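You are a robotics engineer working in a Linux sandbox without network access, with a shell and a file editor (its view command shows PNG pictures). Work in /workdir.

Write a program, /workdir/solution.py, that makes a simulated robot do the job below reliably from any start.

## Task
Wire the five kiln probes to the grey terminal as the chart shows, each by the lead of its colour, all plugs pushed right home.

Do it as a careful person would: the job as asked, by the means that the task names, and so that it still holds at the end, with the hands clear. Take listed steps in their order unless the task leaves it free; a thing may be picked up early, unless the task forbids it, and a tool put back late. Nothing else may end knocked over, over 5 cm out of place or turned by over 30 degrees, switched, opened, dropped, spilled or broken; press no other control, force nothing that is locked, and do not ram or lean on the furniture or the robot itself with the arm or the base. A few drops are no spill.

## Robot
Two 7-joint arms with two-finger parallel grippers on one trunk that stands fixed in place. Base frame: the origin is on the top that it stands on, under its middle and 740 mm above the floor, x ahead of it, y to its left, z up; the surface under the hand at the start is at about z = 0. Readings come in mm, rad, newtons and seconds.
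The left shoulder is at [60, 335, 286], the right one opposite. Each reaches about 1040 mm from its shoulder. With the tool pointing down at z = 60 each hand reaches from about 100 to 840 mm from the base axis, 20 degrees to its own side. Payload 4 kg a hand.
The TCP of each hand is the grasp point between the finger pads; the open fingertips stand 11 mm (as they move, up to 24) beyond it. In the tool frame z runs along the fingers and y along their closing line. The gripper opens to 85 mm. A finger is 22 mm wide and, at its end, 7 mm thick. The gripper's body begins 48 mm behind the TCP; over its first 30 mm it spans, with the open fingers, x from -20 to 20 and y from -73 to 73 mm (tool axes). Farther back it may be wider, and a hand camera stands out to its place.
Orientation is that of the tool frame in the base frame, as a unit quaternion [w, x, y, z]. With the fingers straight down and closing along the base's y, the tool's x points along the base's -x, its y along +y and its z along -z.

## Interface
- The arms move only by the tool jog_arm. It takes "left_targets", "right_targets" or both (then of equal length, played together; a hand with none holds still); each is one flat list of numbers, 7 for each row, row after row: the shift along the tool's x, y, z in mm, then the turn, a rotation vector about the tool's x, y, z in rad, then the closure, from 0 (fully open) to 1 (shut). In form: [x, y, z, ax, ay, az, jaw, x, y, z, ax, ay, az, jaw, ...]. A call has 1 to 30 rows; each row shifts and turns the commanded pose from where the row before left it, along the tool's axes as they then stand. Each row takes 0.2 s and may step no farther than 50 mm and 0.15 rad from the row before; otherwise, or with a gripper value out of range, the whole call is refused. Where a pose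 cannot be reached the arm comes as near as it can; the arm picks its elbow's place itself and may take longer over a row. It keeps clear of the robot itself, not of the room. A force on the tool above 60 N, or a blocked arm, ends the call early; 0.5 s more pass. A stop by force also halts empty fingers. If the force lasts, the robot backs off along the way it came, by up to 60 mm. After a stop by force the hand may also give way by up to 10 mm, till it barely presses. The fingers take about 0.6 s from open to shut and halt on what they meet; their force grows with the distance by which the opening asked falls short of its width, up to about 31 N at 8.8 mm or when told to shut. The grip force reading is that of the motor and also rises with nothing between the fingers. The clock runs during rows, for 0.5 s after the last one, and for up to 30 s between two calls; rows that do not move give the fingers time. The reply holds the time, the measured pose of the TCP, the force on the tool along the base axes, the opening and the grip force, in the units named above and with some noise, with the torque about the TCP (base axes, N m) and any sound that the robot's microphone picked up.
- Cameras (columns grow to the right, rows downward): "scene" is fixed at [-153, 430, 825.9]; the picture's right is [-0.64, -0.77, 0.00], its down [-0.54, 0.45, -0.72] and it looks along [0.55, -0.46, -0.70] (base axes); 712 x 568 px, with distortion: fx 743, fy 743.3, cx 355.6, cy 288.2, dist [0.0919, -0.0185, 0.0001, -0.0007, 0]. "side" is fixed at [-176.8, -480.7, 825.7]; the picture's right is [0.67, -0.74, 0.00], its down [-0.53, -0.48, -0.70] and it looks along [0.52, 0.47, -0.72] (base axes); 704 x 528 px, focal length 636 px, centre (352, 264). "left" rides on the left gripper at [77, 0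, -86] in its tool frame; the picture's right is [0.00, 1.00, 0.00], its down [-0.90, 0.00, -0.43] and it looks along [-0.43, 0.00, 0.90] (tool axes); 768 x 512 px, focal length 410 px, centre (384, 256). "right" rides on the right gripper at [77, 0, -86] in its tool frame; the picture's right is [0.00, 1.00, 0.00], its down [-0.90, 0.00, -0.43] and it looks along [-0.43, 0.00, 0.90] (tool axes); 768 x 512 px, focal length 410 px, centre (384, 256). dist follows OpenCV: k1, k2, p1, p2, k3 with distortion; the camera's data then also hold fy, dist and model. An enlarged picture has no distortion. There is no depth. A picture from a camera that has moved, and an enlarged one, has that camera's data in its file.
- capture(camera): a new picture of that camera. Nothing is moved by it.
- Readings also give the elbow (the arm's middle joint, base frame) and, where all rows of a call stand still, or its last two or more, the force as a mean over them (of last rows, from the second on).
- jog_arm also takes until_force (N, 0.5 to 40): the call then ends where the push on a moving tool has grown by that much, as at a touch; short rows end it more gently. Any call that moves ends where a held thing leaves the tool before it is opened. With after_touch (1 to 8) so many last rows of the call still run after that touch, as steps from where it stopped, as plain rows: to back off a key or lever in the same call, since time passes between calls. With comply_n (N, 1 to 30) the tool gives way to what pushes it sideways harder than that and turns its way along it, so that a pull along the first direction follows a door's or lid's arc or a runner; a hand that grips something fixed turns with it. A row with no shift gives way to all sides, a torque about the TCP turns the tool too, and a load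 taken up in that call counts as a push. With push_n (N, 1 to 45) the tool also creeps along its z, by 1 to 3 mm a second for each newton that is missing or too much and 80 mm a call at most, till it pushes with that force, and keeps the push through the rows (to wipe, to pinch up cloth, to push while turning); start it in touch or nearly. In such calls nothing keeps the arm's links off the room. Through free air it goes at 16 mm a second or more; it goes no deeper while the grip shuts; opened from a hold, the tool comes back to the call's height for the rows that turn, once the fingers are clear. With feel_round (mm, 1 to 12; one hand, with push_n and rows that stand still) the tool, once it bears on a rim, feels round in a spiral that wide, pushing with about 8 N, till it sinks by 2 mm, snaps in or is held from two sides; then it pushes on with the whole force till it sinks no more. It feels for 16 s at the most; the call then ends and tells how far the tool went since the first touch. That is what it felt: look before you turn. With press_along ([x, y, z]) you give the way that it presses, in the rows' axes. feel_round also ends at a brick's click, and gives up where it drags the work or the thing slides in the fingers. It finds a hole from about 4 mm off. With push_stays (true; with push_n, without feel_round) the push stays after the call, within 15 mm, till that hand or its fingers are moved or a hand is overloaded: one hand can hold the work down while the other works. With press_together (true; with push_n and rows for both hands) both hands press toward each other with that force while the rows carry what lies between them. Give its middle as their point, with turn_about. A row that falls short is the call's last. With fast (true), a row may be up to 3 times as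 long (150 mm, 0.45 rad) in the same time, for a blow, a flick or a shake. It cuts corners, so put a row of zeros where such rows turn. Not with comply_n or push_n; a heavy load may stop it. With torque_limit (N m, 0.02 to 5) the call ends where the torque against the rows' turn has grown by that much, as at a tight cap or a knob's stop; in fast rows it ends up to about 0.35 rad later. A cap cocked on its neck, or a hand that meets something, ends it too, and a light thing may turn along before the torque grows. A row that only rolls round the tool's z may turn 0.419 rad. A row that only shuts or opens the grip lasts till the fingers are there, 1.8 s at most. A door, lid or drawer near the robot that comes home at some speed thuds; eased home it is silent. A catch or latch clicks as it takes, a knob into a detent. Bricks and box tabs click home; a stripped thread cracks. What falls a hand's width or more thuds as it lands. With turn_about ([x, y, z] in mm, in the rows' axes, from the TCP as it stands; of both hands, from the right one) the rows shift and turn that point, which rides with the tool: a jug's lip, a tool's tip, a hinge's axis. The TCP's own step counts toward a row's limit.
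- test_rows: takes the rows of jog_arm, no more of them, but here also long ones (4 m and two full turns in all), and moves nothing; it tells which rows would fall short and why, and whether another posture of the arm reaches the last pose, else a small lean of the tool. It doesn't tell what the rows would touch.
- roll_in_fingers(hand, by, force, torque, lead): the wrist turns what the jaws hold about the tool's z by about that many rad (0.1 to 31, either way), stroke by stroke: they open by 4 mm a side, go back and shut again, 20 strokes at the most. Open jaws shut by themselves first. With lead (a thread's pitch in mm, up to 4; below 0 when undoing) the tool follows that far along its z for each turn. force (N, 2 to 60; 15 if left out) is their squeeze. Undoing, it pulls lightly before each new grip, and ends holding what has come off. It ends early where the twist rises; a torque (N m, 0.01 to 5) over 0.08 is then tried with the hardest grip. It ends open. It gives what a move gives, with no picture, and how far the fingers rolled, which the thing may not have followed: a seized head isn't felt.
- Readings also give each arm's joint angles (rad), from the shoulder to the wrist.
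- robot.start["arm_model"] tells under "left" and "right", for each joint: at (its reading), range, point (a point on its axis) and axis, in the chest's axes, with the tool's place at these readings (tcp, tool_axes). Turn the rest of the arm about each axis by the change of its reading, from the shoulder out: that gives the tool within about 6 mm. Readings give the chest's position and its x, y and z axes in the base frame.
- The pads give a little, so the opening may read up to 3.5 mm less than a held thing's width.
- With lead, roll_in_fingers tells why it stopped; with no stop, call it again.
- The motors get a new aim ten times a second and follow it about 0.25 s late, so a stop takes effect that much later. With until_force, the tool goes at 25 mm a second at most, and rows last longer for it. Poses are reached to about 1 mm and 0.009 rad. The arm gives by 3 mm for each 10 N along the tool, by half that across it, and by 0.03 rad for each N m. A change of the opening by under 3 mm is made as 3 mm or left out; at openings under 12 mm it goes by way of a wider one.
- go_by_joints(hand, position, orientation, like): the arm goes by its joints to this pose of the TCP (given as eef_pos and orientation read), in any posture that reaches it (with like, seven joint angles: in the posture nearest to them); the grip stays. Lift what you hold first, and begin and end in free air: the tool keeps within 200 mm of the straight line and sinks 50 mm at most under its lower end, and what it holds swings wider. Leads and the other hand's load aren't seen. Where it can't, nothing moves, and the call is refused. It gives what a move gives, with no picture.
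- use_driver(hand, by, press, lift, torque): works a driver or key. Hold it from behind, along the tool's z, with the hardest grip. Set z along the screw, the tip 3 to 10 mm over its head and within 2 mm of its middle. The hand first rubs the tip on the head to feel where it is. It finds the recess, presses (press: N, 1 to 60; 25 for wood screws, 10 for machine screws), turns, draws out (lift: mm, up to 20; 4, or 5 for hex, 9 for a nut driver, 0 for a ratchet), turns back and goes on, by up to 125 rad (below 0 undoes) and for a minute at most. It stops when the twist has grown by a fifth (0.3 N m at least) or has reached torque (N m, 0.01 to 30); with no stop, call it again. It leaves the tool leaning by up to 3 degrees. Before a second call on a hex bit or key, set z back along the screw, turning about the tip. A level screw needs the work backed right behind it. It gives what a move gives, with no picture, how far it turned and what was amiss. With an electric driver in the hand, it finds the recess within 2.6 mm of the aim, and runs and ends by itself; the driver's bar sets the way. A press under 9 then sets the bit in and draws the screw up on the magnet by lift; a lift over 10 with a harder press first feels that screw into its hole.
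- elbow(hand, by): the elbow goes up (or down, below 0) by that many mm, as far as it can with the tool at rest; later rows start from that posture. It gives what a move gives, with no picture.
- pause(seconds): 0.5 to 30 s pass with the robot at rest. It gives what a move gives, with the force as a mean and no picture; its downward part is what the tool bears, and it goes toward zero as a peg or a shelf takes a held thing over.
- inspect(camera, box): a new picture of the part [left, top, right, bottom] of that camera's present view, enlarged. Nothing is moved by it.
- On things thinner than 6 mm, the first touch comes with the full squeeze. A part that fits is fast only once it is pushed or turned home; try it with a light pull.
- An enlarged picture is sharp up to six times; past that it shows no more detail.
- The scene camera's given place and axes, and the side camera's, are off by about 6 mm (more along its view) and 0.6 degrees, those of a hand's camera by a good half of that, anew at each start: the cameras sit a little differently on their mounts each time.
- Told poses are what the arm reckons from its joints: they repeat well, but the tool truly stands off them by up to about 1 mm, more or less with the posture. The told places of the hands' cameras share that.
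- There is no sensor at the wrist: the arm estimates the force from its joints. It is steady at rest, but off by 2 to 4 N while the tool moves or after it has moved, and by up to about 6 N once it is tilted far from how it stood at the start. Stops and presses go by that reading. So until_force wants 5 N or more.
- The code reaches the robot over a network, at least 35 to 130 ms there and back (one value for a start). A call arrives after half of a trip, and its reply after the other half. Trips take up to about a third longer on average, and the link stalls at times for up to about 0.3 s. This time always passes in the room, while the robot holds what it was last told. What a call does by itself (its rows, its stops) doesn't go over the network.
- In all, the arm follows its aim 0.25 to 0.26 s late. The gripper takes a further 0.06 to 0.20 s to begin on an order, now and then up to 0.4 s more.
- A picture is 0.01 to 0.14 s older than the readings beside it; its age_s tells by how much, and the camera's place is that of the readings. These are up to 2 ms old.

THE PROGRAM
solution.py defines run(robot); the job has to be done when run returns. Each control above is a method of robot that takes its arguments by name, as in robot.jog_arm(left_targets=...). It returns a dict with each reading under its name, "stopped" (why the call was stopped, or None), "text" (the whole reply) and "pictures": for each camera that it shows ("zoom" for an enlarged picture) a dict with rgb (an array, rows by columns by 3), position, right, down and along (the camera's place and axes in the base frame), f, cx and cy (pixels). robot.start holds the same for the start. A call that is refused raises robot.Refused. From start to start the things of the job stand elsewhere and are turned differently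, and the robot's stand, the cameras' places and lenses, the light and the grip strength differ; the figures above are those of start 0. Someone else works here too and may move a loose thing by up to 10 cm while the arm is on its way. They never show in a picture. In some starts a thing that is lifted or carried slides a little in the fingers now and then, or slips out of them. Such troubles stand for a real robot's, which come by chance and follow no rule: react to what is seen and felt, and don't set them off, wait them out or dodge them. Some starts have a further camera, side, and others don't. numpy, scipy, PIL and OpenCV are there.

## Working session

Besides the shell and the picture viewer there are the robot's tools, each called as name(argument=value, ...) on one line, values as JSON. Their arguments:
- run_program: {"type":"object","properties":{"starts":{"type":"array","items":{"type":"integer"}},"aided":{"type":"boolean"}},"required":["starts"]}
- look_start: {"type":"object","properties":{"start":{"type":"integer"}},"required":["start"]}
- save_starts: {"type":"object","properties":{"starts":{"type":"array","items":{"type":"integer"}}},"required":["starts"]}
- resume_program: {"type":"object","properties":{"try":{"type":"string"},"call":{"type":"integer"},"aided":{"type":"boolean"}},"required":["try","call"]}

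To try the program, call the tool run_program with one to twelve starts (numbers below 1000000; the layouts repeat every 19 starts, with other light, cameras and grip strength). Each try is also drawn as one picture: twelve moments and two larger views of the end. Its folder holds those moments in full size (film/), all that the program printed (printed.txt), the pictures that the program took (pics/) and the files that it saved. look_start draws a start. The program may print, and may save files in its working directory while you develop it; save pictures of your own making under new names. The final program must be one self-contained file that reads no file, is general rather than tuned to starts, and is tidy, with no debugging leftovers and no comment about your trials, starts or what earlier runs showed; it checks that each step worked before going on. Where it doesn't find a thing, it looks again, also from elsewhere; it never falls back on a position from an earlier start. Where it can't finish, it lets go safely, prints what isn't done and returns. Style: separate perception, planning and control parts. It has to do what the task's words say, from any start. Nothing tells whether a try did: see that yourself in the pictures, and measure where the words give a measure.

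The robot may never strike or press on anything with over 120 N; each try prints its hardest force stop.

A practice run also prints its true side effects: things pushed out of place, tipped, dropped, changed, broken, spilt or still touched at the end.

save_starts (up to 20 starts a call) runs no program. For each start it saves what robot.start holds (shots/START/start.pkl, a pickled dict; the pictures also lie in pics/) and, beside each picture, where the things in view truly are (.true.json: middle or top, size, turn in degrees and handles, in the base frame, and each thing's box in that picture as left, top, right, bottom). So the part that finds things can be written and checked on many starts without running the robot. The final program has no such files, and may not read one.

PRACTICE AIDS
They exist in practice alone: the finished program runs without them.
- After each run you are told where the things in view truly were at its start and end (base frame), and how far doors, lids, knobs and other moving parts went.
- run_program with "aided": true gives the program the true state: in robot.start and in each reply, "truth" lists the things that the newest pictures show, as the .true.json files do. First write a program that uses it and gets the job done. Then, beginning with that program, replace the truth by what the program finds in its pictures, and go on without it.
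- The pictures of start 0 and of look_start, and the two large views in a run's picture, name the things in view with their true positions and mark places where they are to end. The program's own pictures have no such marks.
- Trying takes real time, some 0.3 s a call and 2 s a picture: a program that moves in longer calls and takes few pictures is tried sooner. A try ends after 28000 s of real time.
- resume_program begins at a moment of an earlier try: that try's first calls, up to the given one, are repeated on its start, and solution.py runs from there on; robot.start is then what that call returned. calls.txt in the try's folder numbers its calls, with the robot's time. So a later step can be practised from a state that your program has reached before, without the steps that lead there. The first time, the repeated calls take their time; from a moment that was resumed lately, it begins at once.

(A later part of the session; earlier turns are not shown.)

```bash
cd /workdir && cat src/g_plan.py src/h_hand.py
```

```text
# ---------------------------------------------------------------------------
# Planning
# ---------------------------------------------------------------------------

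@dataclass(frozen=True)
class Grip:
    """A way to take a plug that lies on the table."""
    name: str
    along: float        # where on the plug the pads go
    depth: float        # how far beyond the TCP the plug's axis then is
    gap: float          # the opening on the way down
    widths: tuple       # between which openings the plug is truly held
    turns: tuple        # the tool's yaw against the plug's, in degrees
    skews: tuple        # by how many degrees that yaw may be off
    pitches: tuple      # the tool's lean, in degrees
    asides: tuple       # how far the pads may stand off the plug's axis
    slide: float        # how far to draw the plug along itself, out from under cables
    free: tuple         # the stretch of the plug that no cable may lie on
    cost: float


BY_BARREL = Grip("barrel", -20, 19.5, 24, (12.5, 16.5), (0, 180), (0, 10, -10), (0,), (0,), -35, (-34, -5), 0.0)
BY_ENDS = Grip("ends", -15, 23.0, 42, (26, 32.5), (90, -90), (0,), (0, -20, -40), (0, -5, 5), 0, (-46, 16), 0.2)
BY_NECK = Grip("neck", -44, 19.5, 18, (0.5, 9), (0, 180), (0, 15, -15), (0,), (0,), -70, (-58, -31), 0.6)
BY_PIN = Grip("pin", 16, 19.5, 18, (2, 8), (0, 180), (0, 15, -15), (0,), (0,), 70, (2, 30), 0.7)
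BY_CABLE = Grip("cable", -15, 15.0, 18, (0.5, 7), (0,), (0,), (0,), (0,), 0, (-29, -1), 3.5)
PLUG_GRIPS = (BY_BARREL, BY_ENDS, BY_NECK, BY_PIN)
USUAL_HOLD = Hold(-BY_BARREL.along, BY_BARREL.depth)

TRAVEL_HEIGHT = 130.0
STANDOFF = 15.0
NEAR_FACE = 125.0
SPRING_BACK = 0.6  # how far its cable may turn a plug that is let go


@dataclass
class Step:
    """One plug taken by one hand: into a socket, or with none, to a better place on the table."""
    hand: str
    plug: Plug
    grip: Grip
    turn: float
    pitch: float
    aside: float
    socket: Socket = None
    risk: float = 0.0
    cost: float = 0.0

    @property
    def key(self):
        return self.plug.colour, self.grip.name, self.hand

    def pose(self, slide=0.0):
        yaw = wrist_yaw(SIDES[self.hand], self.plug.yaw + self.turn)
        spot = at_height(self.plug.at(self.grip.along + slide, self.aside), BARREL_RADIUS)
        return np.array([*(spot - self.grip.depth * tool_axes(yaw, self.pitch)[:, 2]), yaw, self.pitch])


def lifted(pose, height=TRAVEL_HEIGHT):
    return np.array([pose[0], pose[1], max(pose[2], height), *pose[3:]])


def backed_off(pose, length):
    """The pose with the tool drawn back along its fingers."""
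    return np.array([*(pose[:3] - length * tool_axes(*pose[3:])[:, 2]), *pose[3:]])


def socket_pose(mouth, hold, gap):
    """The pose in which a held plug points at a socket, its pin's tip that far from it."""
    pitch = -np.sign(hold.rise) * max(abs(hold.rise) - np.radians(2), 0.0)
    tip = held_points(np.array([hold.ahead, hold.below, hold.rise]), np.array([[PIN_LENGTH, 0.0, 0.0]]))[0]
    return np.array([*(at_height(mouth, SOCKET_HEIGHT) - gap * FORWARD - tool_axes(0.0, pitch) @ tip), 0.0, pitch])


def wrist_offset(side, pose):
    return pose[:3] - WRIST_LENGTH * tool_axes(*pose[3:])[:, 2] - np.multiply(SHOULDER, (1, side, 1))


def in_reach(side, pose, margin=0.0):
    stretch = np.linalg.norm(wrist_offset(side, pose))
    twist = abs(side * pose[3] - WRIST_MIDDLE)
    return WRIST_REACH[0] + margin < stretch < WRIST_REACH[1] - margin and twist < WRIST_SWING


def route(side, start, goal):
    """Poses from start to goal, raised where the wrist would come too near to the shoulder."""
    poses = np.linspace(start, goal, 9)[1:]
    rises = np.zeros(len(poses))
    for k, pose in enumerate(poses[:-1]):
        offset = wrist_offset(side, pose)
        needed = np.sqrt(max((WRIST_REACH[0] + 5) ** 2 - offset[:2] @ offset[:2], 0.0))
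        rises[k] = max(needed - max(offset[2], 0.0), 0.0)
    poses[:, 2] += rises
    return list(poses) if rises.any() else [np.array(goal, float)]


@lru_cache(maxsize=None)
def gripper_points(gap):
    """Points all through the fingers, the gripper's body and its camera, in the tool's frame."""
    tip, pad = tip_length(gap), gap / 2
    depths = (-100, -80, -65, -20, -15, tip - 6, tip)
    widths = (38, 22, 20, 19, 12, 11, 11)
    spans = (67, 67, 67, pad + 29, pad + 13, pad + 12.5, pad + PAD_THICKNESS)
    points = [at_height(rectangle(50, 105, -25, 25, 8), -60)]
    for z in np.arange(tip, depths[0], -6.0):
        width, span = np.interp(z, depths, widths), np.interp(z, depths, spans)
        points.append(at_height(rectangle(-width, width, -span, span, 8), z))
    return np.vstack(points)


def hits_row(row, pose, gap):
    """Whether the hand, come down to this pose, would meet a case or a plug in one."""
    x, y, z = (gripper_points(gap) @ tool_axes(*pose[3:]).T + pose[:3]).T
    hit = (x > row.face - 3) & (y > row.ends[0]) & (y < row.ends[1]) & (z < CASE_HEIGHT + 4)
    for socket in row.filled():
        hit |= (x > row.face - 55) & (np.abs(y - socket.xy[1]) < 12) & (z < SOCKET_HEIGHT + 12)
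    return hit.any()


def grip_risk(step, plugs, row):
    """A cost for what lies on the plug or where the fingers go; infinite if the grip can't be made."""
    plug, grip, pose = step.plug, step.grip, step.pose()
    if not in_reach(SIDES[step.hand], pose) or hits_row(row, pose, grip.gap):
        return np.inf
    pad = rectangle(-PAD_HALF_WIDTH, PAD_HALF_WIDTH, grip.widths[1] / 2 + 2, grip.gap / 2 + PAD_THICKNESS, 2.0)
    zone = place(np.vstack([pad, -pad]), plug.at(grip.along, step.aside), pose[3])
    risk = 4.0 * ramp(plug.cover(*grip.free), 0.3, 0.6)
    for other in plugs:
        if 14 < distance(other.middle, plug.middle) < 150:
            spine, radii = other.spine()
            room = (distance(zone[:, None], spine) - radii).min(axis=0)
            tall = radii > PIN_RADIUS if grip is BY_ENDS else radii > 0
            risk += 3.0 * ramp(room[tall].min(), 3, 0)
    if grip is not BY_ENDS:
        hanging = any(distance(socket.xy, plug.middle) < 150 for socket in row.filled())
        risk += (5.0 if hanging else 1.5) * plug.table.read(plug.table.clutter, zone).mean()
    return risk


def slack(colour, spots, row):
    """How much cable a lead has to spare if its loose plug lies at these spots."""
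    spans = [distance(spots, socket.xy - (BARREL_LENGTH + SLEEVE_LENGTH, 0)) for socket in row.filled(colour)]
    return CABLE_LENGTH - sum(spans)


def can_slide(step, row):
    pose, plug = step.pose(step.grip.slide), step.plug
    return (in_reach(SIDES[step.hand], pose) and not hits_row(row, pose, step.grip.widths[1])
            and (step.grip.slide <= 0 or slack(plug.colour, plug.at(step.grip.slide), row) > 0))


def stands_before(plug, socket):
    """Whether a cable hanging from that socket would be in the way of taking this plug."""
    return socket.xy[0] - plug.middle[0] < NEAR_FACE and abs(socket.xy[1] - plug.middle[1]) < 80


def socket_cost(step, socket, plugs, row):
    """A cost for taking the plug to that socket: curls in its cable, dragging, and plugs hemmed in."""
    side, plug = SIDES[step.hand], step.plug
    if not in_reach(side, socket_pose(socket.xy, USUAL_HOLD, -PIN_LENGTH)):
        return np.inf
    partner = next(other for other in row.sockets if other.colour == plug.colour and other is not socket)
    outer = np.sign(socket.xy[1] - partner.xy[1])
    cost = 0.8 * (side != outer) + 4.0 * max(abs(step.pose()[3]) / np.pi - 0.75, 0.0)
    for other in plugs:
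        if other is plug:
            continue
        cost += 3.5 * any(stands_before(other, empty) for empty in row.empty(plug.colour))
        if other.colour == plug.colour:
            span = distance(other.middle, socket.xy)
            cost += 4.0 * (np.sign(plug.xy[1] - other.xy[1]) != outer)
            cost += 0.003 * max(span - CABLE_LENGTH, 0.0) + 0.008 * max(0.75 * CABLE_LENGTH - span, 0.0)
    return cost


def ways_to_take(plug, grips, plugs, row, setbacks):
    """Every way in which a hand could take the plug with one of these grips; askew only where it must."""
    for hand, grip in product(SIDES, grips):
        for turn, pitch, aside in product(np.radians(grip.turns), np.radians(grip.pitches), grip.asides):
            for skew in np.radians(grip.skews):
                step = Step(hand, plug, grip, turn + skew, pitch, aside)
                step.risk = grip_risk(step, plugs, row)
                step.cost = step.risk + 1.5 * setbacks[step.key] + 2.0 * abs(skew)
                if step.cost < np.inf:
                    yield step
                    break


def moving_cost(step, row):
    """A cost for taking the plug that way only to lay it elsewhere."""
    _, y, _, yaw, pitch = step.pose()
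    cost = 1.6 + step.grip.cost + 0.5 * abs(pitch) + 0.02 * abs(step.aside) + 0.15 * abs(yaw)
    cost += 0.001 * max(-SIDES[step.hand] * y, 0.0)
    return cost + 2.0 * (step.grip in (BY_NECK, BY_PIN) and not can_slide(step, row))


def delay(colour, row):
    """A cost for turning to a lead while another one is under way: two curled leads may get tangled."""
    return 8.0 * (bool(row.under_way()) and colour not in row.under_way())


def in_the_way(plug, plugs, row):
    """Whether the plug hinders finishing a lead that is under way."""
    due = row.under_way()
    return (any(stands_before(plug, socket) for socket in row.empty() if socket.colour in due)
            or any(distance(plug.middle, other.middle) < 45 for other in plugs if other.colour in due))


def plug_steps(plugs, row, setbacks):
    """All that could be done with the plugs. Those near the cases and those of a lead under way go first."""
    steps = []
    for plug in plugs:
        room = row.face - plug.middle[0]
        urgency = 0.003 * room - 2.0 * (room < NEAR_FACE) - 1.8 * (plug.colour in row.under_way())
        ways = list(ways_to_take(plug, PLUG_GRIPS, plugs, row, setbacks))
        ready = False
        for step, socket in product(ways, row.empty(plug.colour)):
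            if step.grip is BY_BARREL and abs(step.turn) < np.pi / 2:
                cost = step.cost + socket_cost(step, socket, plugs, row)
                ready |= step.cost < 1.2 and cost < np.inf and abs(step.pose()[3]) < np.pi
                steps.append(replace(step, socket=socket, cost=cost + urgency + delay(plug.colour, row)))
        needless = 5.0 * (ready and room > NEAR_FACE) + 1.0 * ready + 0.7 * setbacks[plug.colour]
        needless += delay(plug.colour, row) * (not in_the_way(plug, plugs, row))
        steps += [replace(step, cost=step.cost + moving_cost(step, row) + urgency + needless) for step in ways]
    return [step for step in steps if step.cost < np.inf]


def cable_steps(tables, plugs, row, setbacks):
    """Ways to take an unfinished lead by its cable, best near a loose end, so as to draw that into the open."""
    steps = []
    for colour in {socket.colour for socket in row.empty()}:
        ends = [plug.middle for plug in plugs if plug.colour == colour]
        fixed = [socket.xy for socket in row.filled(colour)]
        for piece in (piece for table in tables for piece in table.stretches(colour)):
            if all(distance(piece.middle, xy) > 120 for xy in fixed):
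                if len(ends + fixed) == 2:
                    remote = min(distance(piece.middle, xy) for xy in ends)
                else:
                    remote = CABLE_LENGTH - max((distance(piece.middle, xy) for xy in ends + fixed), default=0.0)
                steps += [replace(step, cost=step.cost + moving_cost(step, row) + 0.01 * remote + delay(colour, row))
                          for step in ways_to_take(piece, [BY_CABLE], plugs, row, setbacks)]
    return steps


def into_the_open(side, pose, end, row):
    """Where a hand in this pose should go to draw what lies at end toward the open part of the table."""
    way = np.array([max(row.face - 220, 190), np.clip(end[1], -130, 130)]) - end
    length = np.linalg.norm(way) + 1e-6
    goals = (pose + (*way * part * np.clip(length, 90, 180) / length, 0, 0, 0) + (0, -side * inward, 0, 0, 0)
             for part, inward in product((1.0, 0.7, 0.4), (0, 80, 160)))
    return next((goal for goal in goals if 120 < goal[0] < max(row.face - 60, pose[0]) and in_reach(side, goal)), pose)


def own_socket(plug, others, row):
    """The socket that a plug is best taken to: of two, the one on its side of the lead's other plug."""
    sockets = sorted(row.empty(plug.colour), key=lambda socket: socket.xy[1])
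    middle = np.mean([thing.xy[1] for thing in [other for other in others if other.colour == plug.colour] or sockets])
    return sockets[-1] if plug.xy[1] > middle else sockets[0]


def place_merit(plug, start, tables, others, row, poses):
    """How well each pose suits for laying down a plug whose shoulder is now at start."""
    spots = poses[:, :2]
    zone = place(rectangle(-55, 35, -24, 24, 3.0), spots, poses[:, 2])
    cost = 6 * np.max([table.read(table.clutter, zone) for table in tables], axis=0).mean(axis=1)
    cost += 0.03 * np.maximum(zone[..., 0].max(axis=1) - 24 - (row.face - NEAR_FACE - 10), 0)
    cost += 0.004 * distance(spots, start) + 0.5 * np.abs(poses[:, 2] - plug.yaw)
    cost += 0.005 * np.abs((spots - start) @ heading(plug.yaw)) + 0.01 * np.maximum(np.abs(spots[:, 1]) - 430, 0)
    cost += 0.03 * np.maximum(135 - spots[:, 0] - 100 * np.cos(poses[:, 2]), 0)  # Its cable may push it out of sight.
    spare = slack(plug.colour, spots, row)
    cost += 2.0 * (distance(spots, plug.xy) < 40) + 0.05 * np.maximum(45 - spare, 0) + ramp(spare, 150, 400)
    for other in others:
        cost += 0.05 * np.maximum(70 - distance(spots, other.xy), 0)
    return -cost


def easily_taken(plug, hand):
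    pose = Step(hand, plug, BY_BARREL, 0.0, 0.0, 0.0).pose()
    return SIDES[hand] * wrap(plug.yaw) > SPRING_BACK and in_reach(SIDES[hand], pose, margin=35)


def free_places(step, tables, plugs, row):
    """Ways to lay the step's plug down for a hand that reaches its socket, the best first and no two alike."""
    plug = step.plug
    others = [other for other in plugs if other.colour != plug.colour or distance(other.middle, plug.middle) > 30]
    home = socket_pose(own_socket(plug, others, row).xy, USUAL_HOLD, -PIN_LENGTH)
    takers = [hand for hand, side in SIDES.items() if in_reach(side, home, margin=15)]
    start = plug.at(step.grip.slide * can_slide(step, row))
    poses = grid(np.arange(132, row.face - 80, 15.0), row.middle + np.arange(-510, 511, 15.0),
                 plug.yaw + np.radians(np.arange(-100, 101, 25)))
    poses = poses[(distance(poses[:, :2], start) < 420) & (slack(plug.colour, poses[:, :2], row) > 10)]
    offered = []
    for pose in ranked(partial(place_merit, plug, start, tables, others, row), poses):
        if any(distance(pose[:2], other[:2]) < 50 and abs(pose[2] - other[2]) < 0.5 for other in offered):
            continue
        put = replace(step, plug=replace(plug, xy=pose[:2], yaw=pose[2]), pitch=0.0)
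        if (any(easily_taken(put.plug, hand) for hand in takers) and in_reach(SIDES[step.hand], put.pose(), margin=5)
                and abs(put.pose()[3] - step.pose()[3]) < np.pi):
            offered.append(pose)
            yield put


# ---------------------------------------------------------------------------
# Control: hands
# ---------------------------------------------------------------------------

SLIPPED = "it slipped out of the fingers"


class Setback(Exception):
    """A step didn't work."""


class Hand:
    """An arm with its gripper and camera. A pose is (x, y, z, yaw, pitch) of the TCP."""

    def __init__(self, robot, name):
        self.robot, self.name, self.side = robot, name, SIDES[name]
        self.resting = np.array([420.0, self.side * 220.0, 330.0, 0.0, -0.17])
        self.parking = np.array([500.0, self.side * 460.0, 380.0, self.side * 1.0, 0.0])
        self.gap = FULL_OPENING
        self.read(robot.start)
        self.mount = Mount(robot.start["pictures"][name], self.tcp, self.axes)

    def read(self, reply):
        self.tcp = np.array(reply[f"{self.name}_eef_pos"], float)
        self.axes = axes_of(reply[f"{self.name}_orientation"])
        self.opening = reply[f"{self.name}_opening"]
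        self.joints = reply[f"{self.name}_joint angles"]
        self.stopped = reply["stopped"]
        self.snapped = "heard: snap" in reply["text"]

    @property
    def pose(self):
        yaw = wrist_yaw(self.side, bearing(self.axes[:, 1]) - np.pi / 2)
        return np.array([*self.tcp, yaw, np.arctan2(self.axes[:2, 2] @ heading(yaw), -self.axes[2, 2])])

    def is_at(self, pose):
        miss = self.pose - pose
        return np.linalg.norm(miss[:3]) < 8 and np.linalg.norm(miss[3:]) < 0.06

    def holds(self, grip):
        return self.gap == 0 and grip.widths[0] < self.opening < grip.widths[1]

    def row(self, shift=(0.0, 0.0, 0.0), turn=(0.0, 0.0, 0.0)):
        return [*map(float, shift), *map(float, turn), 1.0 - self.gap / FULL_OPENING]

    def rows_through(self, poses, stride=45.0, swing=0.135):
        """Rows that take the tool from where it is through the poses."""
        rows, last, axes = [], self.pose, self.axes
        lean = Rotation.from_matrix(axes.T @ tool_axes(*last[3:])).as_rotvec()
        if np.linalg.norm(lean) > 0.012:
            count = int(np.linalg.norm(lean) / swing) + 1
            rows, axes = [self.row(turn=lean / count)] * count, tool_axes(*last[3:])
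        for goal in np.array(poses, float):
            change = goal - last
            count = int(max(np.linalg.norm(change[:3]) / stride, np.linalg.norm(change[3:]) / swing)) + 1
            for pose in np.linspace(last, goal, count + 1)[1:]:
                turned = tool_axes(*pose[3:])
                rows.append(self.row(change[:3] @ axes / count, Rotation.from_matrix(axes.T @ turned).as_rotvec()))
                axes = turned
            last = goal
        return rows

    def can_follow(self, poses, other):
        """Whether the arm can go through the poses once the other one has made way, by the robot's own test."""
        away = other.rows_through([other.parking], stride=1000.0, swing=1.5)
        own = [self.row()] * len(away) + self.rows_through(poses, stride=1000.0, swing=1.5)
        try:
            return "fall short" not in self.robot.test_rows(**next(calls({self: own, other: away})))["text"]
        except self.robot.Refused:
            return False

    def move(self, *poses, stride=45.0, **options):
        """Goes through the poses. A stray cable that slips from the fingers only interrupts it."""
        goal = poses[-1]
        for _ in range(3):
            play({self: self.rows_through(poses, stride)}, **options)
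            if "left the tool" not in (self.stopped or "") or self.opening < 0.5:
                break
            poses = [pose for pose in poses if distance(pose[:3], goal[:3]) <= distance(self.tcp, goal[:3])]
        if self.stopped:
            raise Setback(SLIPPED if "left the tool" in self.stopped else "the hand was held back")
        if not self.is_at(goal):
            raise Setback("the arm didn't get there")

    def shift(self, vector):
        count = int(np.linalg.norm(vector) / 20) + 1
        play({self: [self.row(np.dot(vector, self.axes) / count)] * count})

    def press(self, vector, force):
        """Goes gently along the vector and tells whether it met that force on the way."""
        count = min(int(np.linalg.norm(vector) / 4) + 1, MOST_ROWS)
        play({self: [self.row(np.dot(vector, self.axes) / count)] * count}, until_force=force)
        return bool(self.stopped)

    def grip(self, gap):
        self.gap = gap
        play({self: [self.row()]})

    def rest(self):
        """Goes through free air to its resting pose, in a posture that leaves all joints room to turn."""
        orientation = np.roll(Rotation.from_matrix(tool_axes(*self.resting[3:])).as_quat(), 1)
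        with suppress(self.robot.Refused):
            self.read(self.robot.go_by_joints(hand=self.name, position=self.resting[:3].tolist(),
                                              orientation=orientation.tolist(), like=list(EASY_JOINTS)))

    def is_wound_up(self):
        return distance(self.joints[:3], EASY_JOINTS[:3]) > 1.2

    def view(self, picture):
        return View(picture, self.mount, self.opening)

    def look(self):
        return self.view(self.robot.capture(camera=self.name)["pictures"][self.name])

    def zoom(self, box):
        return self.view(self.robot.inspect(camera=self.name, box=box)["pictures"]["zoom"])

    def zoom_on(self, points):
        return self.zoom(self.mount.box_round((np.asarray(points) - self.tcp) @ self.axes))


def calls(rows):
    """The arguments of the calls that hold the rows of one hand, or of both together."""
    length = max(map(len, rows.values()))
    rows = {hand: own + [hand.row()] * (length - len(own)) for hand, own in rows.items()}
    for first in range(0, length, MOST_ROWS):
        yield {f"{hand.name}_targets": sum(own[first:first + MOST_ROWS], []) for hand, own in rows.items()}


def play(rows, **options):
    for targets in calls(rows):
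        reply = next(iter(rows)).robot.jog_arm(**targets, **options)
        for hand in rows:
            hand.read(reply)
        if reply["stopped"] or "out of reach" in reply["text"]:
            break


def travel(goals):
    """Takes empty hands up and over to their goals, together if that works, else one by one."""
    def rows(hand):
        top = lifted(hand.pose)
        rising = [top] if hand.tcp[2] < TRAVEL_HEIGHT - 5 else []
        return hand.rows_through(rising + route(hand.side, top, np.array(goals[hand], float)))

    play({hand: rows(hand) for hand in goals})
    for hand, goal in goals.items():
        if not hand.is_at(goal):
            play({hand: rows(hand)})
```

```bash
cd /workdir && cat src/i_job.py
```

```text
# ---------------------------------------------------------------------------
# Control: handling a plug
# ---------------------------------------------------------------------------

TOUCH, HAUL_FORCE, TAUT = 6, 13, 20
RIM_FORCE, SEAT_FORCES, PROOF_FORCE = 15, (25, 30, 35), 18
RIM_SEARCH = ((0, 0), (0, 2.5), (0, -2.5), (2.5, 0), (-2.5, 0), (0, 5), (0, -5))
JAM_SEARCH = (-2.5, 5.0, -7.5, 5.0)
RELEASE_GAP = 28.0
CASE_CLEARANCE, WELL_IN = 16.5, 32.0  # from the TCP to the face
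CLEAR_HEIGHT = 290.0


def guard(row):
    """Once a lead is plugged in it can go taut, and a move has to stop at that."""
    return {"until_force": TAUT} if row.filled() else {}


def pick_up(hand, step, row):
    """Takes the plug, draws it out from under what may lie on it and lifts it. Gives the hold by the barrel."""
    pose = step.pose()
    above = backed_off(pose, 18)
    hand.gap = step.grip.gap
    hand.move(lifted(above, hand.tcp[2] - 10), above, stride=30)
    if hand.press(pose[:3] - hand.tcp, TOUCH) and step.grip is not BY_CABLE:
        hand.shift(-1.5 * hand.axes[:, 2])
    hand.grip(0)
    if not hand.holds(step.grip):
        hand.grip(step.grip.gap)
        raise Setback("the fingers missed it")
    hold = Hold((step.plug.xy - hand.tcp[:2]) @ heading(step.plug.yaw), hand.tcp[2] - BARREL_RADIUS)
    out = step.pose(step.grip.slide) if can_slide(step, row) else pose
    hand.move(lifted(out, out[2] + 12), lifted(out), stride=25, **guard(row))
    return hold


def carry(hand, grip, goal, row):
    top = lifted(hand.pose)
    hand.move(top, *route(hand.side, top, lifted(goal)), goal, stride=32, **guard(row))
    if not hand.holds(grip):
        raise Setback(SLIPPED)


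def set_down(hand, height, gap):
    if hand.press((height - hand.tcp[2]) * UP, TOUCH):
        hand.shift(1.5 * UP)
    hand.grip(gap)


def lay_down(hand, step, row):
    """Lays the held plug where the step has it."""
    pose = step.pose()
    carry(hand, step.grip, lifted(pose, pose[2] + 20), row)
    set_down(hand, pose[2] + (3 if step.grip is BY_ENDS else 0.5), step.grip.gap)


def haul(hand, end, row):
    """Draws the held cable, whose loose end lies there, into the open as far as it comes freely, and lays it down."""
    low = hand.pose
    low[2] = TIP_SHUT + 6
    start = hand.tcp
    if hand.press(into_the_open(hand.side, low, end, row)[:3] + 30 * UP - start, HAUL_FORCE):
        hand.shift(min(25 / (distance(start, hand.tcp) + 1e-6), 1.0) * (start - hand.tcp))
    set_down(hand, low[2], BY_CABLE.gap)


def line_up(hand, socket, expected):
    """Looks at the held plug and the socket before it. Gives the socket's mouth and the hold."""
    view = hand.zoom_on(grid((-STANDOFF - 82, 10), (-22, 22), (-6, 6)) + at_height(socket.xy, SOCKET_HEIGHT))
    spots = socket_spots(view, socket.xy - 9, socket.xy + 9)
    mouth = max(spots, key=lambda spot: spot[1])[0] if spots else socket.xy
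    hold = find_hold(view, expected, mouth)
    if hold.support < 0.3 or not (13 < hold.ahead < 28 and hold.below < TIP_SHUT - 0.5 and abs(hold.rise) < 0.16):
        raise Setback("it sits badly in the fingers")
    return mouth, hold


def enter(hand, mouth, hold):
    """Puts the pin's tip into the socket, feeling round it if it meets the rim."""
    for aside, higher in RIM_SEARCH:
        start = socket_pose(mouth, hold, 6) + (0, aside, higher, 0, 0)
        hand.move(start, stride=10)
        if not hand.press(16 * FORWARD, RIM_FORCE) or hand.tcp[0] - start[0] > 12:
            return
        hand.shift(-6 * FORWARD)
    raise Setback("the pin found no way in")


def push_in(hand, face, force):
    """Pushes the held plug till it goes no farther, and tells whether it snapped. A jam is eased by tilting it."""
    snapped = False
    for higher in JAM_SEARCH:
        for push in (force, PROOF_FORCE):
            firm = hand.press((face + 12 - hand.tcp[0]) * FORWARD, push)
            snapped |= hand.snapped
            if not firm:
                hand.shift(-10 * FORWARD)
        if not hand.holds(BY_BARREL):
            raise Setback(SLIPPED)
        if snapped or face - hand.tcp[0] < WELL_IN:
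            return snapped
        hand.shift(higher * UP - 2 * FORWARD)
    raise Setback("the pin jammed")


def seat(hand, face):
    """Pushes the held plug right home, and tells whether it snapped.

    If it slides so far in the fingers that they may bear on the case, they take it again farther back.
    """
    snapped = False
    for force in SEAT_FORCES:
        latched = snapped
        snapped |= push_in(hand, face, force)
        if latched or snapped and face - hand.tcp[0] > CASE_CLEARANCE:
            break
        hand.grip(BY_BARREL.gap)
        hand.shift(min(face - 23 - hand.tcp[0], -1.0) * FORWARD)
        hand.grip(0)
    return snapped


def plug_in(hand, socket, hold, row):
    socket.tried = True
    carry(hand, BY_BARREL, socket_pose(socket.xy, hold, STANDOFF), row)
    mouth, hold = line_up(hand, socket, hold)
    enter(hand, mouth, hold)
    socket.xy[1], socket.filled = hand.tcp[1], True
    if not seat(hand, mouth[0]):
        raise Setback("it didn't snap home")
    hand.grip(RELEASE_GAP)


def back_away(hand, row):
    """Draws a hand that stands low before the cases back from them."""
    if hand.tcp[2] < TRAVEL_HEIGHT - 20 and row.face - hand.tcp[0] < 65:
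        hand.shift((row.face - 65 - hand.tcp[0]) * FORWARD)


def let_go(hand, row):
    """Sets down whatever the hand still holds, clear of the cases."""
    if hand.gap > 0:
        return
    if hand.opening > 0.5 and hand.tcp[2] > 45:
        back_away(hand, row)
        spot = hand.pose
        spot[2] = BARREL_RADIUS + (BY_ENDS.depth + 3 if hand.opening > 20 else BY_BARREL.depth)
        spot[3:] = hand.side * max(hand.side * spot[3], SPRING_BACK), 0.0
        if row.face - spot[0] < NEAR_FACE or not in_reach(hand.side, spot):
            spot = into_the_open(hand.side, spot, spot[:2], row)
        way = [lifted(hand.pose), lifted(spot), lifted(spot, 60)]
        play({hand: hand.rows_through(way, stride=30)}, until_force=TAUT)
        set_down(hand, spot[2], hand.opening + 12)
    else:
        hand.grip(max(hand.opening + 12, BY_BARREL.gap))


def withdraw(hand, row):
    """Raises an empty hand till no lead can hang on it. If one does, the hand slackens it, opens wide and twists."""
    for yaw, roll in ((hand.pose[3], 0.0), (0.0, 0.6), (hand.side * np.pi, -0.6), (hand.side * np.pi / 2, 0.0)):
        if not hand.press((CLEAR_HEIGHT - hand.tcp[2]) * UP, TAUT):
            return
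        slack = (row.face - 70, hand.tcp[1], TRAVEL_HEIGHT)
        play({hand: hand.rows_through([(*slack, hand.pose[3], 0.0)])}, until_force=TAUT)
        hand.grip(FULL_OPENING)
        twist = hand.rows_through([(*slack, yaw, 0.0)]) + [hand.row(turn=(roll / 5, 0.0, 0.0))] * 5
        play({hand: twist}, until_force=TAUT)


# ---------------------------------------------------------------------------
# Control: the job
# ---------------------------------------------------------------------------

MOST_STEPS, MOST_CHECKS = 90, 4


class Job:
    def __init__(self, robot):
        self.robot = robot
        self.hands = {name: Hand(robot, name) for name in SIDES}
        self.row = None
        self.setbacks = Counter()
        self.close_looks = []

    def other(self, hand):
        return next(other for other in self.hands.values() if other is not hand)

    def stand(self, x, y, spread, z, pitch):
        """Holds the open hands side by side over the table."""
        travel({hand: (x, y + hand.side * spread, z, 0.0, np.radians(pitch)) for hand in self.hands.values()})
        if any(hand.gap < FULL_OPENING for hand in self.hands.values()):
            for hand in self.hands.values():
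                hand.gap = FULL_OPENING
            play({hand: [hand.row()] for hand in self.hands.values()})
        return self.hands.values()

    def send(self, hand, pose):
        """Takes one hand to a pose and the other out of its way."""
        travel({self.other(hand): self.other(hand).parking, hand: pose})
        return hand.is_at(pose)

    def prepare(self):
        """Takes the working posture and finds out where the hand cameras truly sit."""
        for hand in self.hands.values():
            first = hand.view(self.robot.start["pictures"][hand.name])
            hand.rest()
            hand.mount.error = mount_error([first, hand.look()])

    def locate_terminal(self):
        for x, spread, z, pitch in ((290, 120, 290, 22), (350, 220, 300, 28), (280, 250, 330, 12)):
            for hand in self.stand(x, 0, spread, z, pitch):
                terminal = find_terminal(hand.look())
                if terminal is not None:
                    return terminal
        raise Setback("the terminal wasn't found")

    def read_sockets(self, terminal, spread):
        sockets = []
        for hand in self.stand(max(terminal[0] - 150, 280), terminal[1], spread, 275, 25):
            for stretch in ((-40, spread - 40), (spread - 90, spread + 210)):
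                low, high = sorted(terminal[1] + hand.side * np.array(stretch))
                view = hand.zoom_on(grid([terminal[0]], (low, high), (20, 100)))
                sockets += find_sockets(view, terminal, low, high)
        return sockets

    def read_wiring(self, terminal, aside, pitch):
        hand = self.hands["left" if terminal[1] + aside > 0 else "right"]
        self.send(hand, (terminal[0] - 70, terminal[1] + aside, 400, 0.0, np.radians(pitch)))
        view = hand.look()
        bars = find_bars(view, terminal[0])
        return read_chart(hand.zoom(box_round_bars(view, bars)), terminal[0]) if bars else None

    def study(self):
        """Finds all sockets and, from the chart, the colour of the lead for each."""
        terminal = self.locate_terminal()
        sockets = []
        for spread, aside, pitch in ((210, 0, 37), (280, -120, 43), (160, 120, 32), (240, -60, 48)):
            fresh = self.read_sockets(terminal, spread)
            sockets = [socket for k, socket in enumerate(fresh + sockets)
                       if all(distance(socket.xy, other.xy) > 20 for other in (fresh + sockets)[:k])]
            chart = self.read_wiring(terminal, aside, pitch)
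            named = chart and match_labels(chart, sockets)
            if named:
                self.row = Row(named)
                return
        raise Setback("the chart and the sockets' labels couldn't be matched")

    def rest(self):
        for hand in sorted(self.hands.values(), key=lambda hand: abs(hand.tcp[1])):
            hand.rest()

    def map_table(self, back, spread, z, pitch):
        """Maps the table from both hands, whose arms are first unwound if they need it."""
        viewpoint = self.row.face - back, 0, spread, z, pitch
        if any(hand.is_wound_up() for hand in self.stand(*viewpoint)):
            self.rest()
            self.stand(*viewpoint)
        low, high = (30, self.row.middle - TABLE_HALF_WIDTH), (self.row.face, self.row.middle + TABLE_HALF_WIDTH)
        return [TableMap(hand.look(), low, high, 1.0, self.row.hides) for hand in self.hands.values()]

    def feasible(self, step, put=None):
        """Whether the arm can take the step's plug to its socket, or lay it down as put has it."""
        hand, pose = self.hands[step.hand], step.pose()
        path = [*route(hand.side, hand.pose, lifted(pose)), pose, lifted(pose)]
        if put:
            path += [*route(hand.side, lifted(pose), lifted(put.pose())), put.pose()]
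        elif step.socket:
            before, home = (socket_pose(step.socket.xy, USUAL_HOLD, gap) for gap in (STANDOFF, -PIN_LENGTH))
            path += [*route(hand.side, lifted(pose), lifted(before)), before, home]
        return hand.can_follow(path, self.other(hand))

    def best(self, steps):
        return next(filter(self.feasible, sorted(steps, key=lambda step: step.cost)[:40]), None)

    def choose(self):
        """The best next step, with the maps and plugs behind it. Missing plugs are sought from other places."""
        tables = []
        for viewpoint in ((40, 200, 380, -22), (30, 290, 290, -35), (60, 110, 330, -12)):
            tables += self.map_table(*viewpoint)
            plugs = loose_plugs(tables, self.close_looks, self.row)
            steps = plug_steps(plugs, self.row, self.setbacks)
            if len(plugs) == len(self.row.empty()) or any(step.cost < 3 for step in steps):
                break
        step = self.best(step for step in steps if step.cost < 5)
        if not step:
            steps = [step for step in steps if step.cost >= 5]
            step = self.best(steps + cable_steps(tables[:2], plugs, self.row, self.setbacks))
        return step, tables, plugs

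    def look_closely(self, hand, step):
        """The step, set right by a picture from just over its plug, or None if that asks for another step."""
        pose, aim = step.pose(), step.plug
        if not self.send(hand, backed_off(pose, (TRAVEL_HEIGHT - pose[2]) / np.cos(pose[4]))):
            raise Setback("the arm didn't get there")
        table = TableMap(hand.look(), aim.middle - 100, aim.middle + 100, 0.5, self.row.hides)
        self.close_looks.append(table)
        others = [plug for plug in table.plugs if plug.score > 0.5]
        for plug in table.stretches(aim.colour) if step.grip is BY_CABLE else table.plugs:
            turned = abs(wrap(plug.yaw - aim.yaw))
            if plug.colour == aim.colour and distance(plug.middle, aim.middle) < 30 and turned < 0.7:
                seen = replace(step, plug=plug)
                risk = grip_risk(seen, others, self.row)
                if abs(seen.pose()[3] - pose[3]) < 0.8 and risk < step.risk + len(self.close_looks) + 0.5:
                    return seen
        return None

    def free_place(self, step, tables, plugs):
        for put in islice(free_places(step, tables, plugs, self.row), 15):
            if self.feasible(step, put):
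                return put
        raise Setback("there is no free place within reach")

    def insert(self, hand, step, tables, plugs):
        """Takes a plug to its socket. If it won't go in, it is laid in a free place for the next try."""
        hold = pick_up(hand, step, self.row)
        try:
            plug_in(hand, step.socket, hold, self.row)
        except Setback:
            back_away(hand, self.row)
            if hand.holds(BY_BARREL):
                step.socket.filled = False
                with suppress(Setback):
                    lay_down(hand, self.free_place(step, tables, plugs), self.row)
            raise
        self.setbacks = Counter({key: count for key, count in self.setbacks.items() if step.plug.colour not in key})

    def move_aside(self, hand, step, tables, plugs):
        put = self.free_place(step, tables, plugs)
        self.setbacks[step.plug.colour] += 1
        pick_up(hand, step, self.row)
        lay_down(hand, put, self.row)

    def draw_out(self, hand, step, plugs):
        """Hauls on a cable. A plug that wasn't seen is taken to lie by the cases or by the robot's foot."""
        spot = step.plug.middle
        ends = [plug.middle for plug in plugs if plug.colour == step.plug.colour]
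        if len(ends) < len(self.row.empty(step.plug.colour)):
            ends = [np.array([x, spot[1]]) for x in (30, self.row.face - 40)]
        self.setbacks[step.key] += 0.3
        pick_up(hand, step, self.row)
        haul(hand, min(ends, key=lambda end: distance(end, spot)), self.row)

    def make(self, step, tables, plugs):
        hand, in_doubt = self.hands[step.hand], False
        try:
            seen = self.look_closely(hand, step)
            if not seen:
                self.setbacks[step.key] += 0.3
                return
            self.close_looks = []
            if step.socket:
                self.insert(hand, seen, tables, plugs)
            elif step.grip is BY_CABLE:
                self.draw_out(hand, seen, plugs)
            else:
                self.move_aside(hand, seen, tables, plugs)
        except (Setback, self.robot.Refused) as setback:
            print(f"The {step.plug.colour} plug needs another try: {setback}.")
            self.setbacks[step.key] += 1
            let_go(hand, self.row)
            in_doubt = step.socket in self.row.filled()
        if len(self.row.filled()) > 1:
            withdraw(hand, self.row)
        if in_doubt:
            self.check()

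    def check(self):
        """Looks down on the sockets. Notes plugs that are out, presses in those that stand proud."""
        middle, face = self.row.middle, self.row.face
        gaps = {}
        for ahead, spread in ((20, 190), (55, 120), (0, 250)):
            if len(gaps) == len(self.row.filled()):
                break
            for hand in self.stand(face + ahead, middle, spread, 300, -20):
                sockets = [socket for socket in self.row.filled() if hand.side * (socket.xy[1] - middle) >= 0]
                ends = barrel_ends(hand.look(), sockets, face)
                usual = np.median(list(ends.values())) if len(ends) > 2 else BARREL_LENGTH
                gaps = {socket: end - usual for socket, end in ends.items()} | gaps
        for socket in self.row.filled():
            socket.filled = socket in gaps
        proud = [socket for socket, gap in gaps.items() if gap > 2.5]
        for socket in proud:
            self.press_in(socket, gaps[socket])
        return not proud and not self.row.empty()

    def press_in(self, socket, gap):
        hand = self.hands["left" if socket.xy[1] > 0 else "right"]
        pose = socket_pose(socket.xy, USUAL_HOLD, gap - PIN_LENGTH)
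        try:
            self.send(hand, lifted(pose))
            hand.gap = RELEASE_GAP
            hand.move(lifted(pose), lifted(pose, pose[2] + 18), stride=20)
            hand.press(pose[:3] - hand.tcp, TOUCH)
            hand.grip(0)
            socket.filled = hand.holds(BY_BARREL)
            if socket.filled:
                seat(hand, socket.xy[0])
        except Setback as setback:
            print(f"The {socket.colour} plug couldn't be pressed in: {setback}.")
        hand.grip(RELEASE_GAP)
        withdraw(hand, self.row)

    def wire(self):
        self.rest()
        checks = 0
        for _ in range(MOST_STEPS):
            step, tables, plugs = self.choose() if self.row.empty() else (None, [], [])
            if step:
                self.make(step, tables, plugs)
                continue
            if self.check():
                return
            checks += 1
            self.close_looks = []
            if checks == MOST_CHECKS:
                break
        missing = [f"the {socket.colour} lead isn't in at the {'terminal' if socket.on_terminal else 'probe'}"
                   for socket in self.row.empty()]
        raise Setback(", ".join(missing) or "a plug still seems to stand proud")

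    def stand_clear(self):
        with suppress(self.robot.Refused):
            for hand in self.hands.values():
                let_go(hand, self.row)
            self.stand(400, 0, 220, 350, -10)


def run(robot):
    job = Job(robot)
    try:
        job.prepare()
        job.study()
        job.wire()
        print("All five probes are wired.")
    except (Setback, robot.Refused) as trouble:
        print(f"Not done: {trouble}.")
    job.stand_clear()
```

```bash
cd /workdir && cat t36.py t24.py t21.py dev.py devhooks.py ver.py
```

```text
from dev import *
import sys
run=sys.argv[1]; ims=[]
for a in sys.argv[2:]:
    n,x,y=map(float,a.split(',')); c=np.array([x,y]); v=L(run,int(n)); t=TableMap(v,c-100,c+100,0.5)
    P=[p for p in t.plugs if p.colour=='black']
    pts=at_height(mesh(c-90,c+90,0.5),7.5)
    im=bgr(v.sample(pts))[::-1,::-1].copy(); b=bgr(np.repeat(t.read(t.shares['black'],pts[...,:2])[...,None]*255,3,-1))[::-1,::-1]
    q=lambda p:(int((c[1]+90-p[1])*2),int((c[0]+90-p[0])*2))
    for p in P:
        cv2.arrowedLine(im,q(p.middle),q(p.at(10)),(255,0,255),1)
        print(n,p.xy.round(),round(np.degrees(p.yaw)),round(p.score,2),[round(float(t.cable_towards('black',p.middle,p.yaw+k)),2) for k in (0,np.pi)])
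    cv2.putText(im,str(int(n)),(4,20),0,.6,(255,0,255)); ims.append(np.vstack([im,b]))
cv2.imwrite('view/a.png',np.hstack(ims))
# full-map check of plug finding on runs 010/012/013: flips, ghosts, misses
import re,sys,glob
import dev
from dev import *
src=sys.argv[1]
exec(''.join(open(f).read() for f in sorted(glob.glob(f'/workdir/{src}/[a-y]_*.py'))))
tot=Counter(); G=[]
for f in sorted(sum((glob.glob(f'runs/{p}*/log.txt') for p in sys.argv[2:]),[])):
    r=f.split('/')[1]; txt=open(f).read()
    m=re.search(r'ROW (\S+) (.*)',txt)
    if not m: continue
    S0=eval(m[2]); mid=(min(s[2] for s in S0)+max(s[2] for s in S0))/2
    ns=[(int(x),False) for x in re.findall(r'STEP.* p(\d+) \|',txt)][::2]
    ns=ns+[(n-1,False) for n,_ in ns]+[(n+1,True) for n,_ in ns]
    for n,close in ns:
        try: v=L(r,n)
        except Exception: continue
        if not v.truth or close!=(v.tcp[2]<200): continue
        row=Row([Socket(np.array(s[1:]),None,False,s[0]) for s in S0])
        tp=tplugs(v.truth)
        for col,c,d in tp:
            for s in row.sockets:
                if s.colour==col and c[2]>40 and distance(c[:2],s.xy)<15: s.filled=True
        if close:
            m0=(v.tcp+v.tool[:,2]*(v.tcp[2]-7.5)/-v.tool[2,2])[:2]; T=TableMap(v,m0-100,m0+100,0.5,row.hides)
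        else: T=TableMap(v,(30,mid-610),(row.face,mid+610),1.0,row.hides)
        import gc; gc.collect()
        for p in T.plugs:
            if close and distance(p.middle,m0)>45: continue
            k='black' if p.colour=='black' else 'col'
            if not row.empty(p.colour): continue
            cands=[t for t in tp if t[0]==p.colour]
            t=min(cands,key=lambda t:distance(t[1][:2],p.middle)) if cands else None
            if t is None or distance(t[1][:2],p.middle)>25:
                tot[k,close,'ghost']+=1; G.append(f'ghost {r} {n} {close} {p.colour} {p.middle.round()} {p.score:.2f}'); continue
            if (t[1][:2]-p.middle)@heading(p.yaw)<0: tot[k,close,'flip']+=1; G.append(f'flip {r} {n} {close} {p.colour} {p.middle.round()} {p.score:.2f}')
            else: tot[k,close,'ok']+=1; tot[k,close,'weak']+=p.score<0.6
print(sorted(tot.items())); open(f'ghosts_{src}.txt','w').write('\n'.join(G)+'\n')
import sys
from dev import *
cases=pickle.load(open('black_cases.pkl','rb'))
rows=[]
for r,n,close,c,face in cases:
    v=L(r,n); row=Row([Socket(np.array([face,y],float),None,False,'x') for y in (-400,400)])
    cell=0.5 if close else 1.0; h=100 if close else 200
    T=TableMap(v,c[:2]-h,c[:2]+h,cell,row.hides)
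    pts=at_height(mesh(c[:2]-h,c[:2]+h,cell),7.5); rgb=v.sample(pts)
    level=(rgb/T.bare_table(rgb,T.seen>0)).mean(-1).astype(np.float32)
    share=T.shares['black']; bulk=cv2.GaussianBlur(share,(0,0),4.5/cell)
    peaks=np.argwhere((bulk>0.55)&(bulk==cv2.dilate(bulk,np.ones((int(12/cell),)*2))))*cell+T.low
    peaks=[p for p in peaks if distance(p,c[:2])<28]
    if not peaks: rows.append((r,n,close,None)); continue
    p=max((T.fit_plug('black',q) for q in peaks),key=lambda p:p.score)
    ok=(c[:2]-p.middle)@heading(p.yaw)
    yaw=p.yaw if ok>0 else p.yaw+np.pi   # true pin direction
    f=[]
    for y in (yaw,yaw+np.pi):
        cab=T.cable_towards('black',p.middle,y)
        lens=np.arange(21.,41,1.5); sl=np.linspace(-.25,.25,11)[:,None,None]; of=np.linspace(-3,3,5)[None,:,None]
        aside=sl*(lens-20)+of
        P=p.middle+lens[:,None]*heading(y)+aside[...,None]*across(y)
        lv=T.read(level,P)
        f+= [cab, lv.mean(-1).min()]
    rows.append((r,n,close,dict(ok=ok,err=distance(p.middle+10*heading(yaw),c[:2]),score=p.score,f=f)))
pickle.dump(rows,open('black_rows.pkl','wb'))
import pickle, glob, json, time
import numpy as np, cv2
from mont import mont
exec(''.join(open(f).read() for f in sorted(glob.glob('/workdir/src/[a-y]_*.py'))))
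def start_mount(s,h):
    st=pickle.load(open(f'/workdir/shots/{s}/start.pkl','rb'))
    return Mount(st['pictures'][h],np.array(st[h+'_eef_pos']),axes_of(st[h+'_orientation'])),st
def pic(f):
    return list(pickle.load(open(f,'rb'))['pictures'].values())[0]
def bgr(a): return np.clip(a,0,255).astype(np.uint8)[...,::-1].copy()
def load(f):
    d=pickle.load(open(f,'rb')); p=dict(d['pic']); p['rgb']=cv2.imdecode(np.frombuffer(p['png'],np.uint8),1)[...,::-1]
    m=Mount.__new__(Mount); m.__dict__.update(d['mount'])
    v=View(p,m,d['opening']); v.truth=d['truth']; v.hand=d['hand']; v.opening=d['opening']; v.mount=m; v.pic=p
    return v
def L(run,n): return load(f'/workdir/runs/{run}/p{n:03d}.pkl')

def tplugs(T):
    out=[]
    for t in T:
        if t['name'].endswith('plug'):
            lead=[l for l in T if l['name']==t['name'].replace('plug','lead')]
            c=np.array(t['centre'],float)
            if lead:
                e=min(lead[0]['corners'],key=lambda q:np.linalg.norm(c-q)); d=(c-e)[:2]
            else: d=np.array([0,np.sign(c[1])])
            y=np.radians(t['yaw']+90); d=heading(y)*np.sign(heading(y)@d)
            out.append((t['name'].split()[0],c,d))
    return out
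RUNS7=sorted(r.split('/')[-1] for r in glob.glob('/workdir/runs/007_*'))
FACE7=dict(zip(RUNS7,[(460,100),(410,50),(460,-100),(460,0),(460,0),(460,-100),(360,50),(410,-50),(460,50),(460,-100)]))


# ======================= development hooks =======================
import time as _time, pickle as _pickle, builtins as _b
_log = open("log.txt", "w")
_T0 = _time.time()
_state = {"t": 0.0, "n": 0, "truth": None}
def log(*a):
    _log.write(f"[{_state['t']:6.1f} {_time.time()-_T0:5.0f}] " + " ".join(np.array2string(x, precision=2, suppress_small=True, max_line_width=200) if isinstance(x, np.ndarray) else str(x) for x in a) + "\n"); _log.flush()
class Spy:
    def __init__(s, robot):
        s._r = robot; s.start = robot.start; s.Refused = robot.Refused; s.calls = 0; s.hands = {}
    def __getattr__(s, name):
        f = getattr(s._r, name)
        def g(**kw):
            try: r = f(**kw)
            except s.Refused as e:
                log("REFUSED", name, e); raise
            s.calls += 1
            if r.get("time_s") is not None: _state["t"] = r["time_s"]
            if r.get("truth") is not None: _state["truth"] = r["truth"]
            if name in ("capture", "inspect"):
                _state["n"] += 1
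                p = list(r["pictures"].values())[0]
                h = s.hands.get(kw["camera"])
                d = {k: v for k, v in p.items() if k != "rgb"}
                d["png"] = cv2.imencode(".png", p["rgb"][..., ::-1])[1].tobytes()
                _pickle.dump({"pic": d, "hand": kw["camera"], "truth": r.get("truth"), "mount": h and vars(h.mount), "opening": h and h.opening}, open(f"p{_state['n']:03d}.pkl", "wb"))
                log(f"#{s.calls} PIC p{_state['n']:03d}", name, kw)
            elif name == "test_rows":
                if "fall short" in r["text"] or not _state.setdefault("tr", []):
                    _state.setdefault("tr", []).append(1)
                if "fall short" in r["text"] or _state["tr"] == [1] and not _state["tr"].append(1): log(f"#{s.calls} test_rows", r["text"][:200].replace("\n", " "))
            else:
                hs = [h for h in ("left", "right") if h + "_targets" in kw or kw.get("hand") == h]
                o = {k: v for k, v in kw.items() if not k.endswith("_targets") and name == "jog_arm"}
                extra = [l for l in r["text"].split("\n") if "heard" in l or "felt" in l or "short" in l]
                for h in hs:
                    ax = axes_of(r[h + "_orientation"]); yaw = bearing(ax[:, 1]) - np.pi / 2
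                    log(f"#{s.calls}  ", name[:3], h[0], len(kw.get(h + "_targets", [])) // 7, o or "", r[h + "_eef_pos"], "yaw %.1f pitch %.1f" % (np.degrees(wrap(yaw)), np.degrees(np.arctan2(ax[:2, 2] @ heading(yaw), -ax[2, 2]))), "F", r[h + "_force"], "op", r[h + "_opening"], r[h + "_grasp_force"], "q", np.array(r[h + "_joint angles"]), (r["stopped"] or "")[:60].replace("the force on the tool changed", "force"), [e for e in extra if h in e or "hand" not in e] or "")
            return r
        return g
_hand_init = Hand.__init__
def _init(self, robot, name):
    _hand_init(self, robot, name); robot.hands[name] = self
Hand.__init__ = _init
def _true_rel(hand, colour=None):
    T = [t for t in (_state["truth"] or []) if t["name"].endswith("plug") and (colour is None or t["name"].startswith(colour))]
    if not T: return ""
    t = min(T, key=lambda t: distance(hand.tcp, t["centre"]))
    return f"TRUE {t['name']} {t['centre']} rel {(hand.axes.T @ (t['centre'] - hand.tcp)).round(1)} tilt {t['tilt']}"
_make = Job.make
def _m(self, step, tables, plugs):
    log("STEP", step.hand, step.plug.colour, step.grip.name, "at", step.plug.xy.round(), "yaw %.0f turn %.0f pitch %.0f aside %.0f" % (*np.degrees([step.plug.yaw, step.turn, step.pitch]), step.aside), "->", step.socket and step.socket.xy.round(), "cost %.2f risk %.2f p%03d" % (step.cost, step.risk, _state["n"]), "| seen", " ".join(f"{p.colour}({p.xy[0]:.0f},{p.xy[1]:.0f},{np.degrees(p.yaw):.0f};{p.score:.1f})" for p in plugs))
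    _make(self, step, tables, plugs)
Job.make = _m
_lc = Job.look_closely
def _l(self, hand, step):
    s = _lc(self, hand, step)
    if s: log("CLOSE", s.plug.xy, "yaw %.0f score %.2f" % (np.degrees(s.plug.yaw), s.plug.score), _true_rel(hand, s.plug.colour))
    else: log("CLOSE none", f"p{_state['n']:03d}", " ".join(f"{p.colour}({p.xy[0]:.0f},{p.xy[1]:.0f},{np.degrees(p.yaw):.0f};{p.score:.1f})" for p in self.close_looks[-1].plugs))
    return s
Job.look_closely = _l
_fh = find_hold
def find_hold(view, expected, mouth):
    h = _fh(view, expected, mouth); log("HOLD %.1f %.1f %.1f sup %.2f prior %.1f %.1f p%03d" % (h.ahead, h.below, np.degrees(h.rise), h.support, expected.ahead, expected.below, _state["n"])); return h
_lu = line_up
def line_up(hand, socket, e):
    m, h = _lu(hand, socket, e); log("MOUTH", m, "was", socket.xy, _true_rel(hand, socket.colour)); return m, h
_ld = lay_down
def lay_down(hand, step, row):
    p = step.plug; log("PLACE", p.xy, "yaw %.0f" % np.degrees(p.yaw)); return _ld(hand, step, row)
_be = barrel_ends
def barrel_ends(view, sockets, face):
    e = _be(view, sockets, face); log("CHECK", f"p{_state['n']:03d}", [(s.colour, float(e.get(s, -1))) for s in sockets]); return e
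_ri = Row.__init__
def _r(self, sockets):
    _ri(self, sockets); log("ROW", self.face, [(s.colour, *s.xy.round(1).tolist()) for s in sockets])
Row.__init__ = _r
def print(*a): log("PRINT", *a); _b.print(*a)
_run = run
def run(robot):
    try: _run(Spy(robot))
    except Exception:
        import traceback; log(traceback.format_exc()); raise
# ver.py : check pasted end states is done by eye; this summarises the logs of a run
import sys,glob,re
for d in sorted(glob.glob(f'runs/{sys.argv[1]}_*')):
    t=open(d+'/log.txt').read()
    print(d[5:],'steps',t.count(' STEP '),'none',t.count('CLOSE none'),'stops',t.count('tool passed'),re.findall(r'PRINT (.*)',t))
```

```bash
cd /workdir && python3 t36.py 019_start190 45,208,80 55,370,-90 68,305,-100 71,305,-100 92,305,-100; ls runs | cut -d_ -f1 | uniq -c; du -sh runs; df -h /workdir | tail -1
```

```text
45.0 [211.  68.] -100 0.38 [-1.04, -1.04]
55.0 [384. -81.] 38 0.92 [-1.35, -0.64]
55.0 [329. -42.] 151 0.35 [-0.98, 0.07]
68.0 [ 302. -115.] -106 0.81 [-0.97, -0.18]
71.0 [308. -86.] 78 0.72 [-1.09, -0.65]
71.0 [293. -63.] -88 0.45 [-1.28, -0.49]
92.0 [308. -85.] 78 0.73 [-1.18, -0.8]
      1 002
      1 003
      1 004
      4 005
      6 006
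     10 007
      4 008
      3 009
      6 010
      1 011
     12 012
     12 013
      6 014
      3 015
      6 016
      1 017
      6 018
      6 019
      1 020
      1 021
      1 022
7.0G	runs
/dev/vda        252G  8.6G   73G  11% /
```

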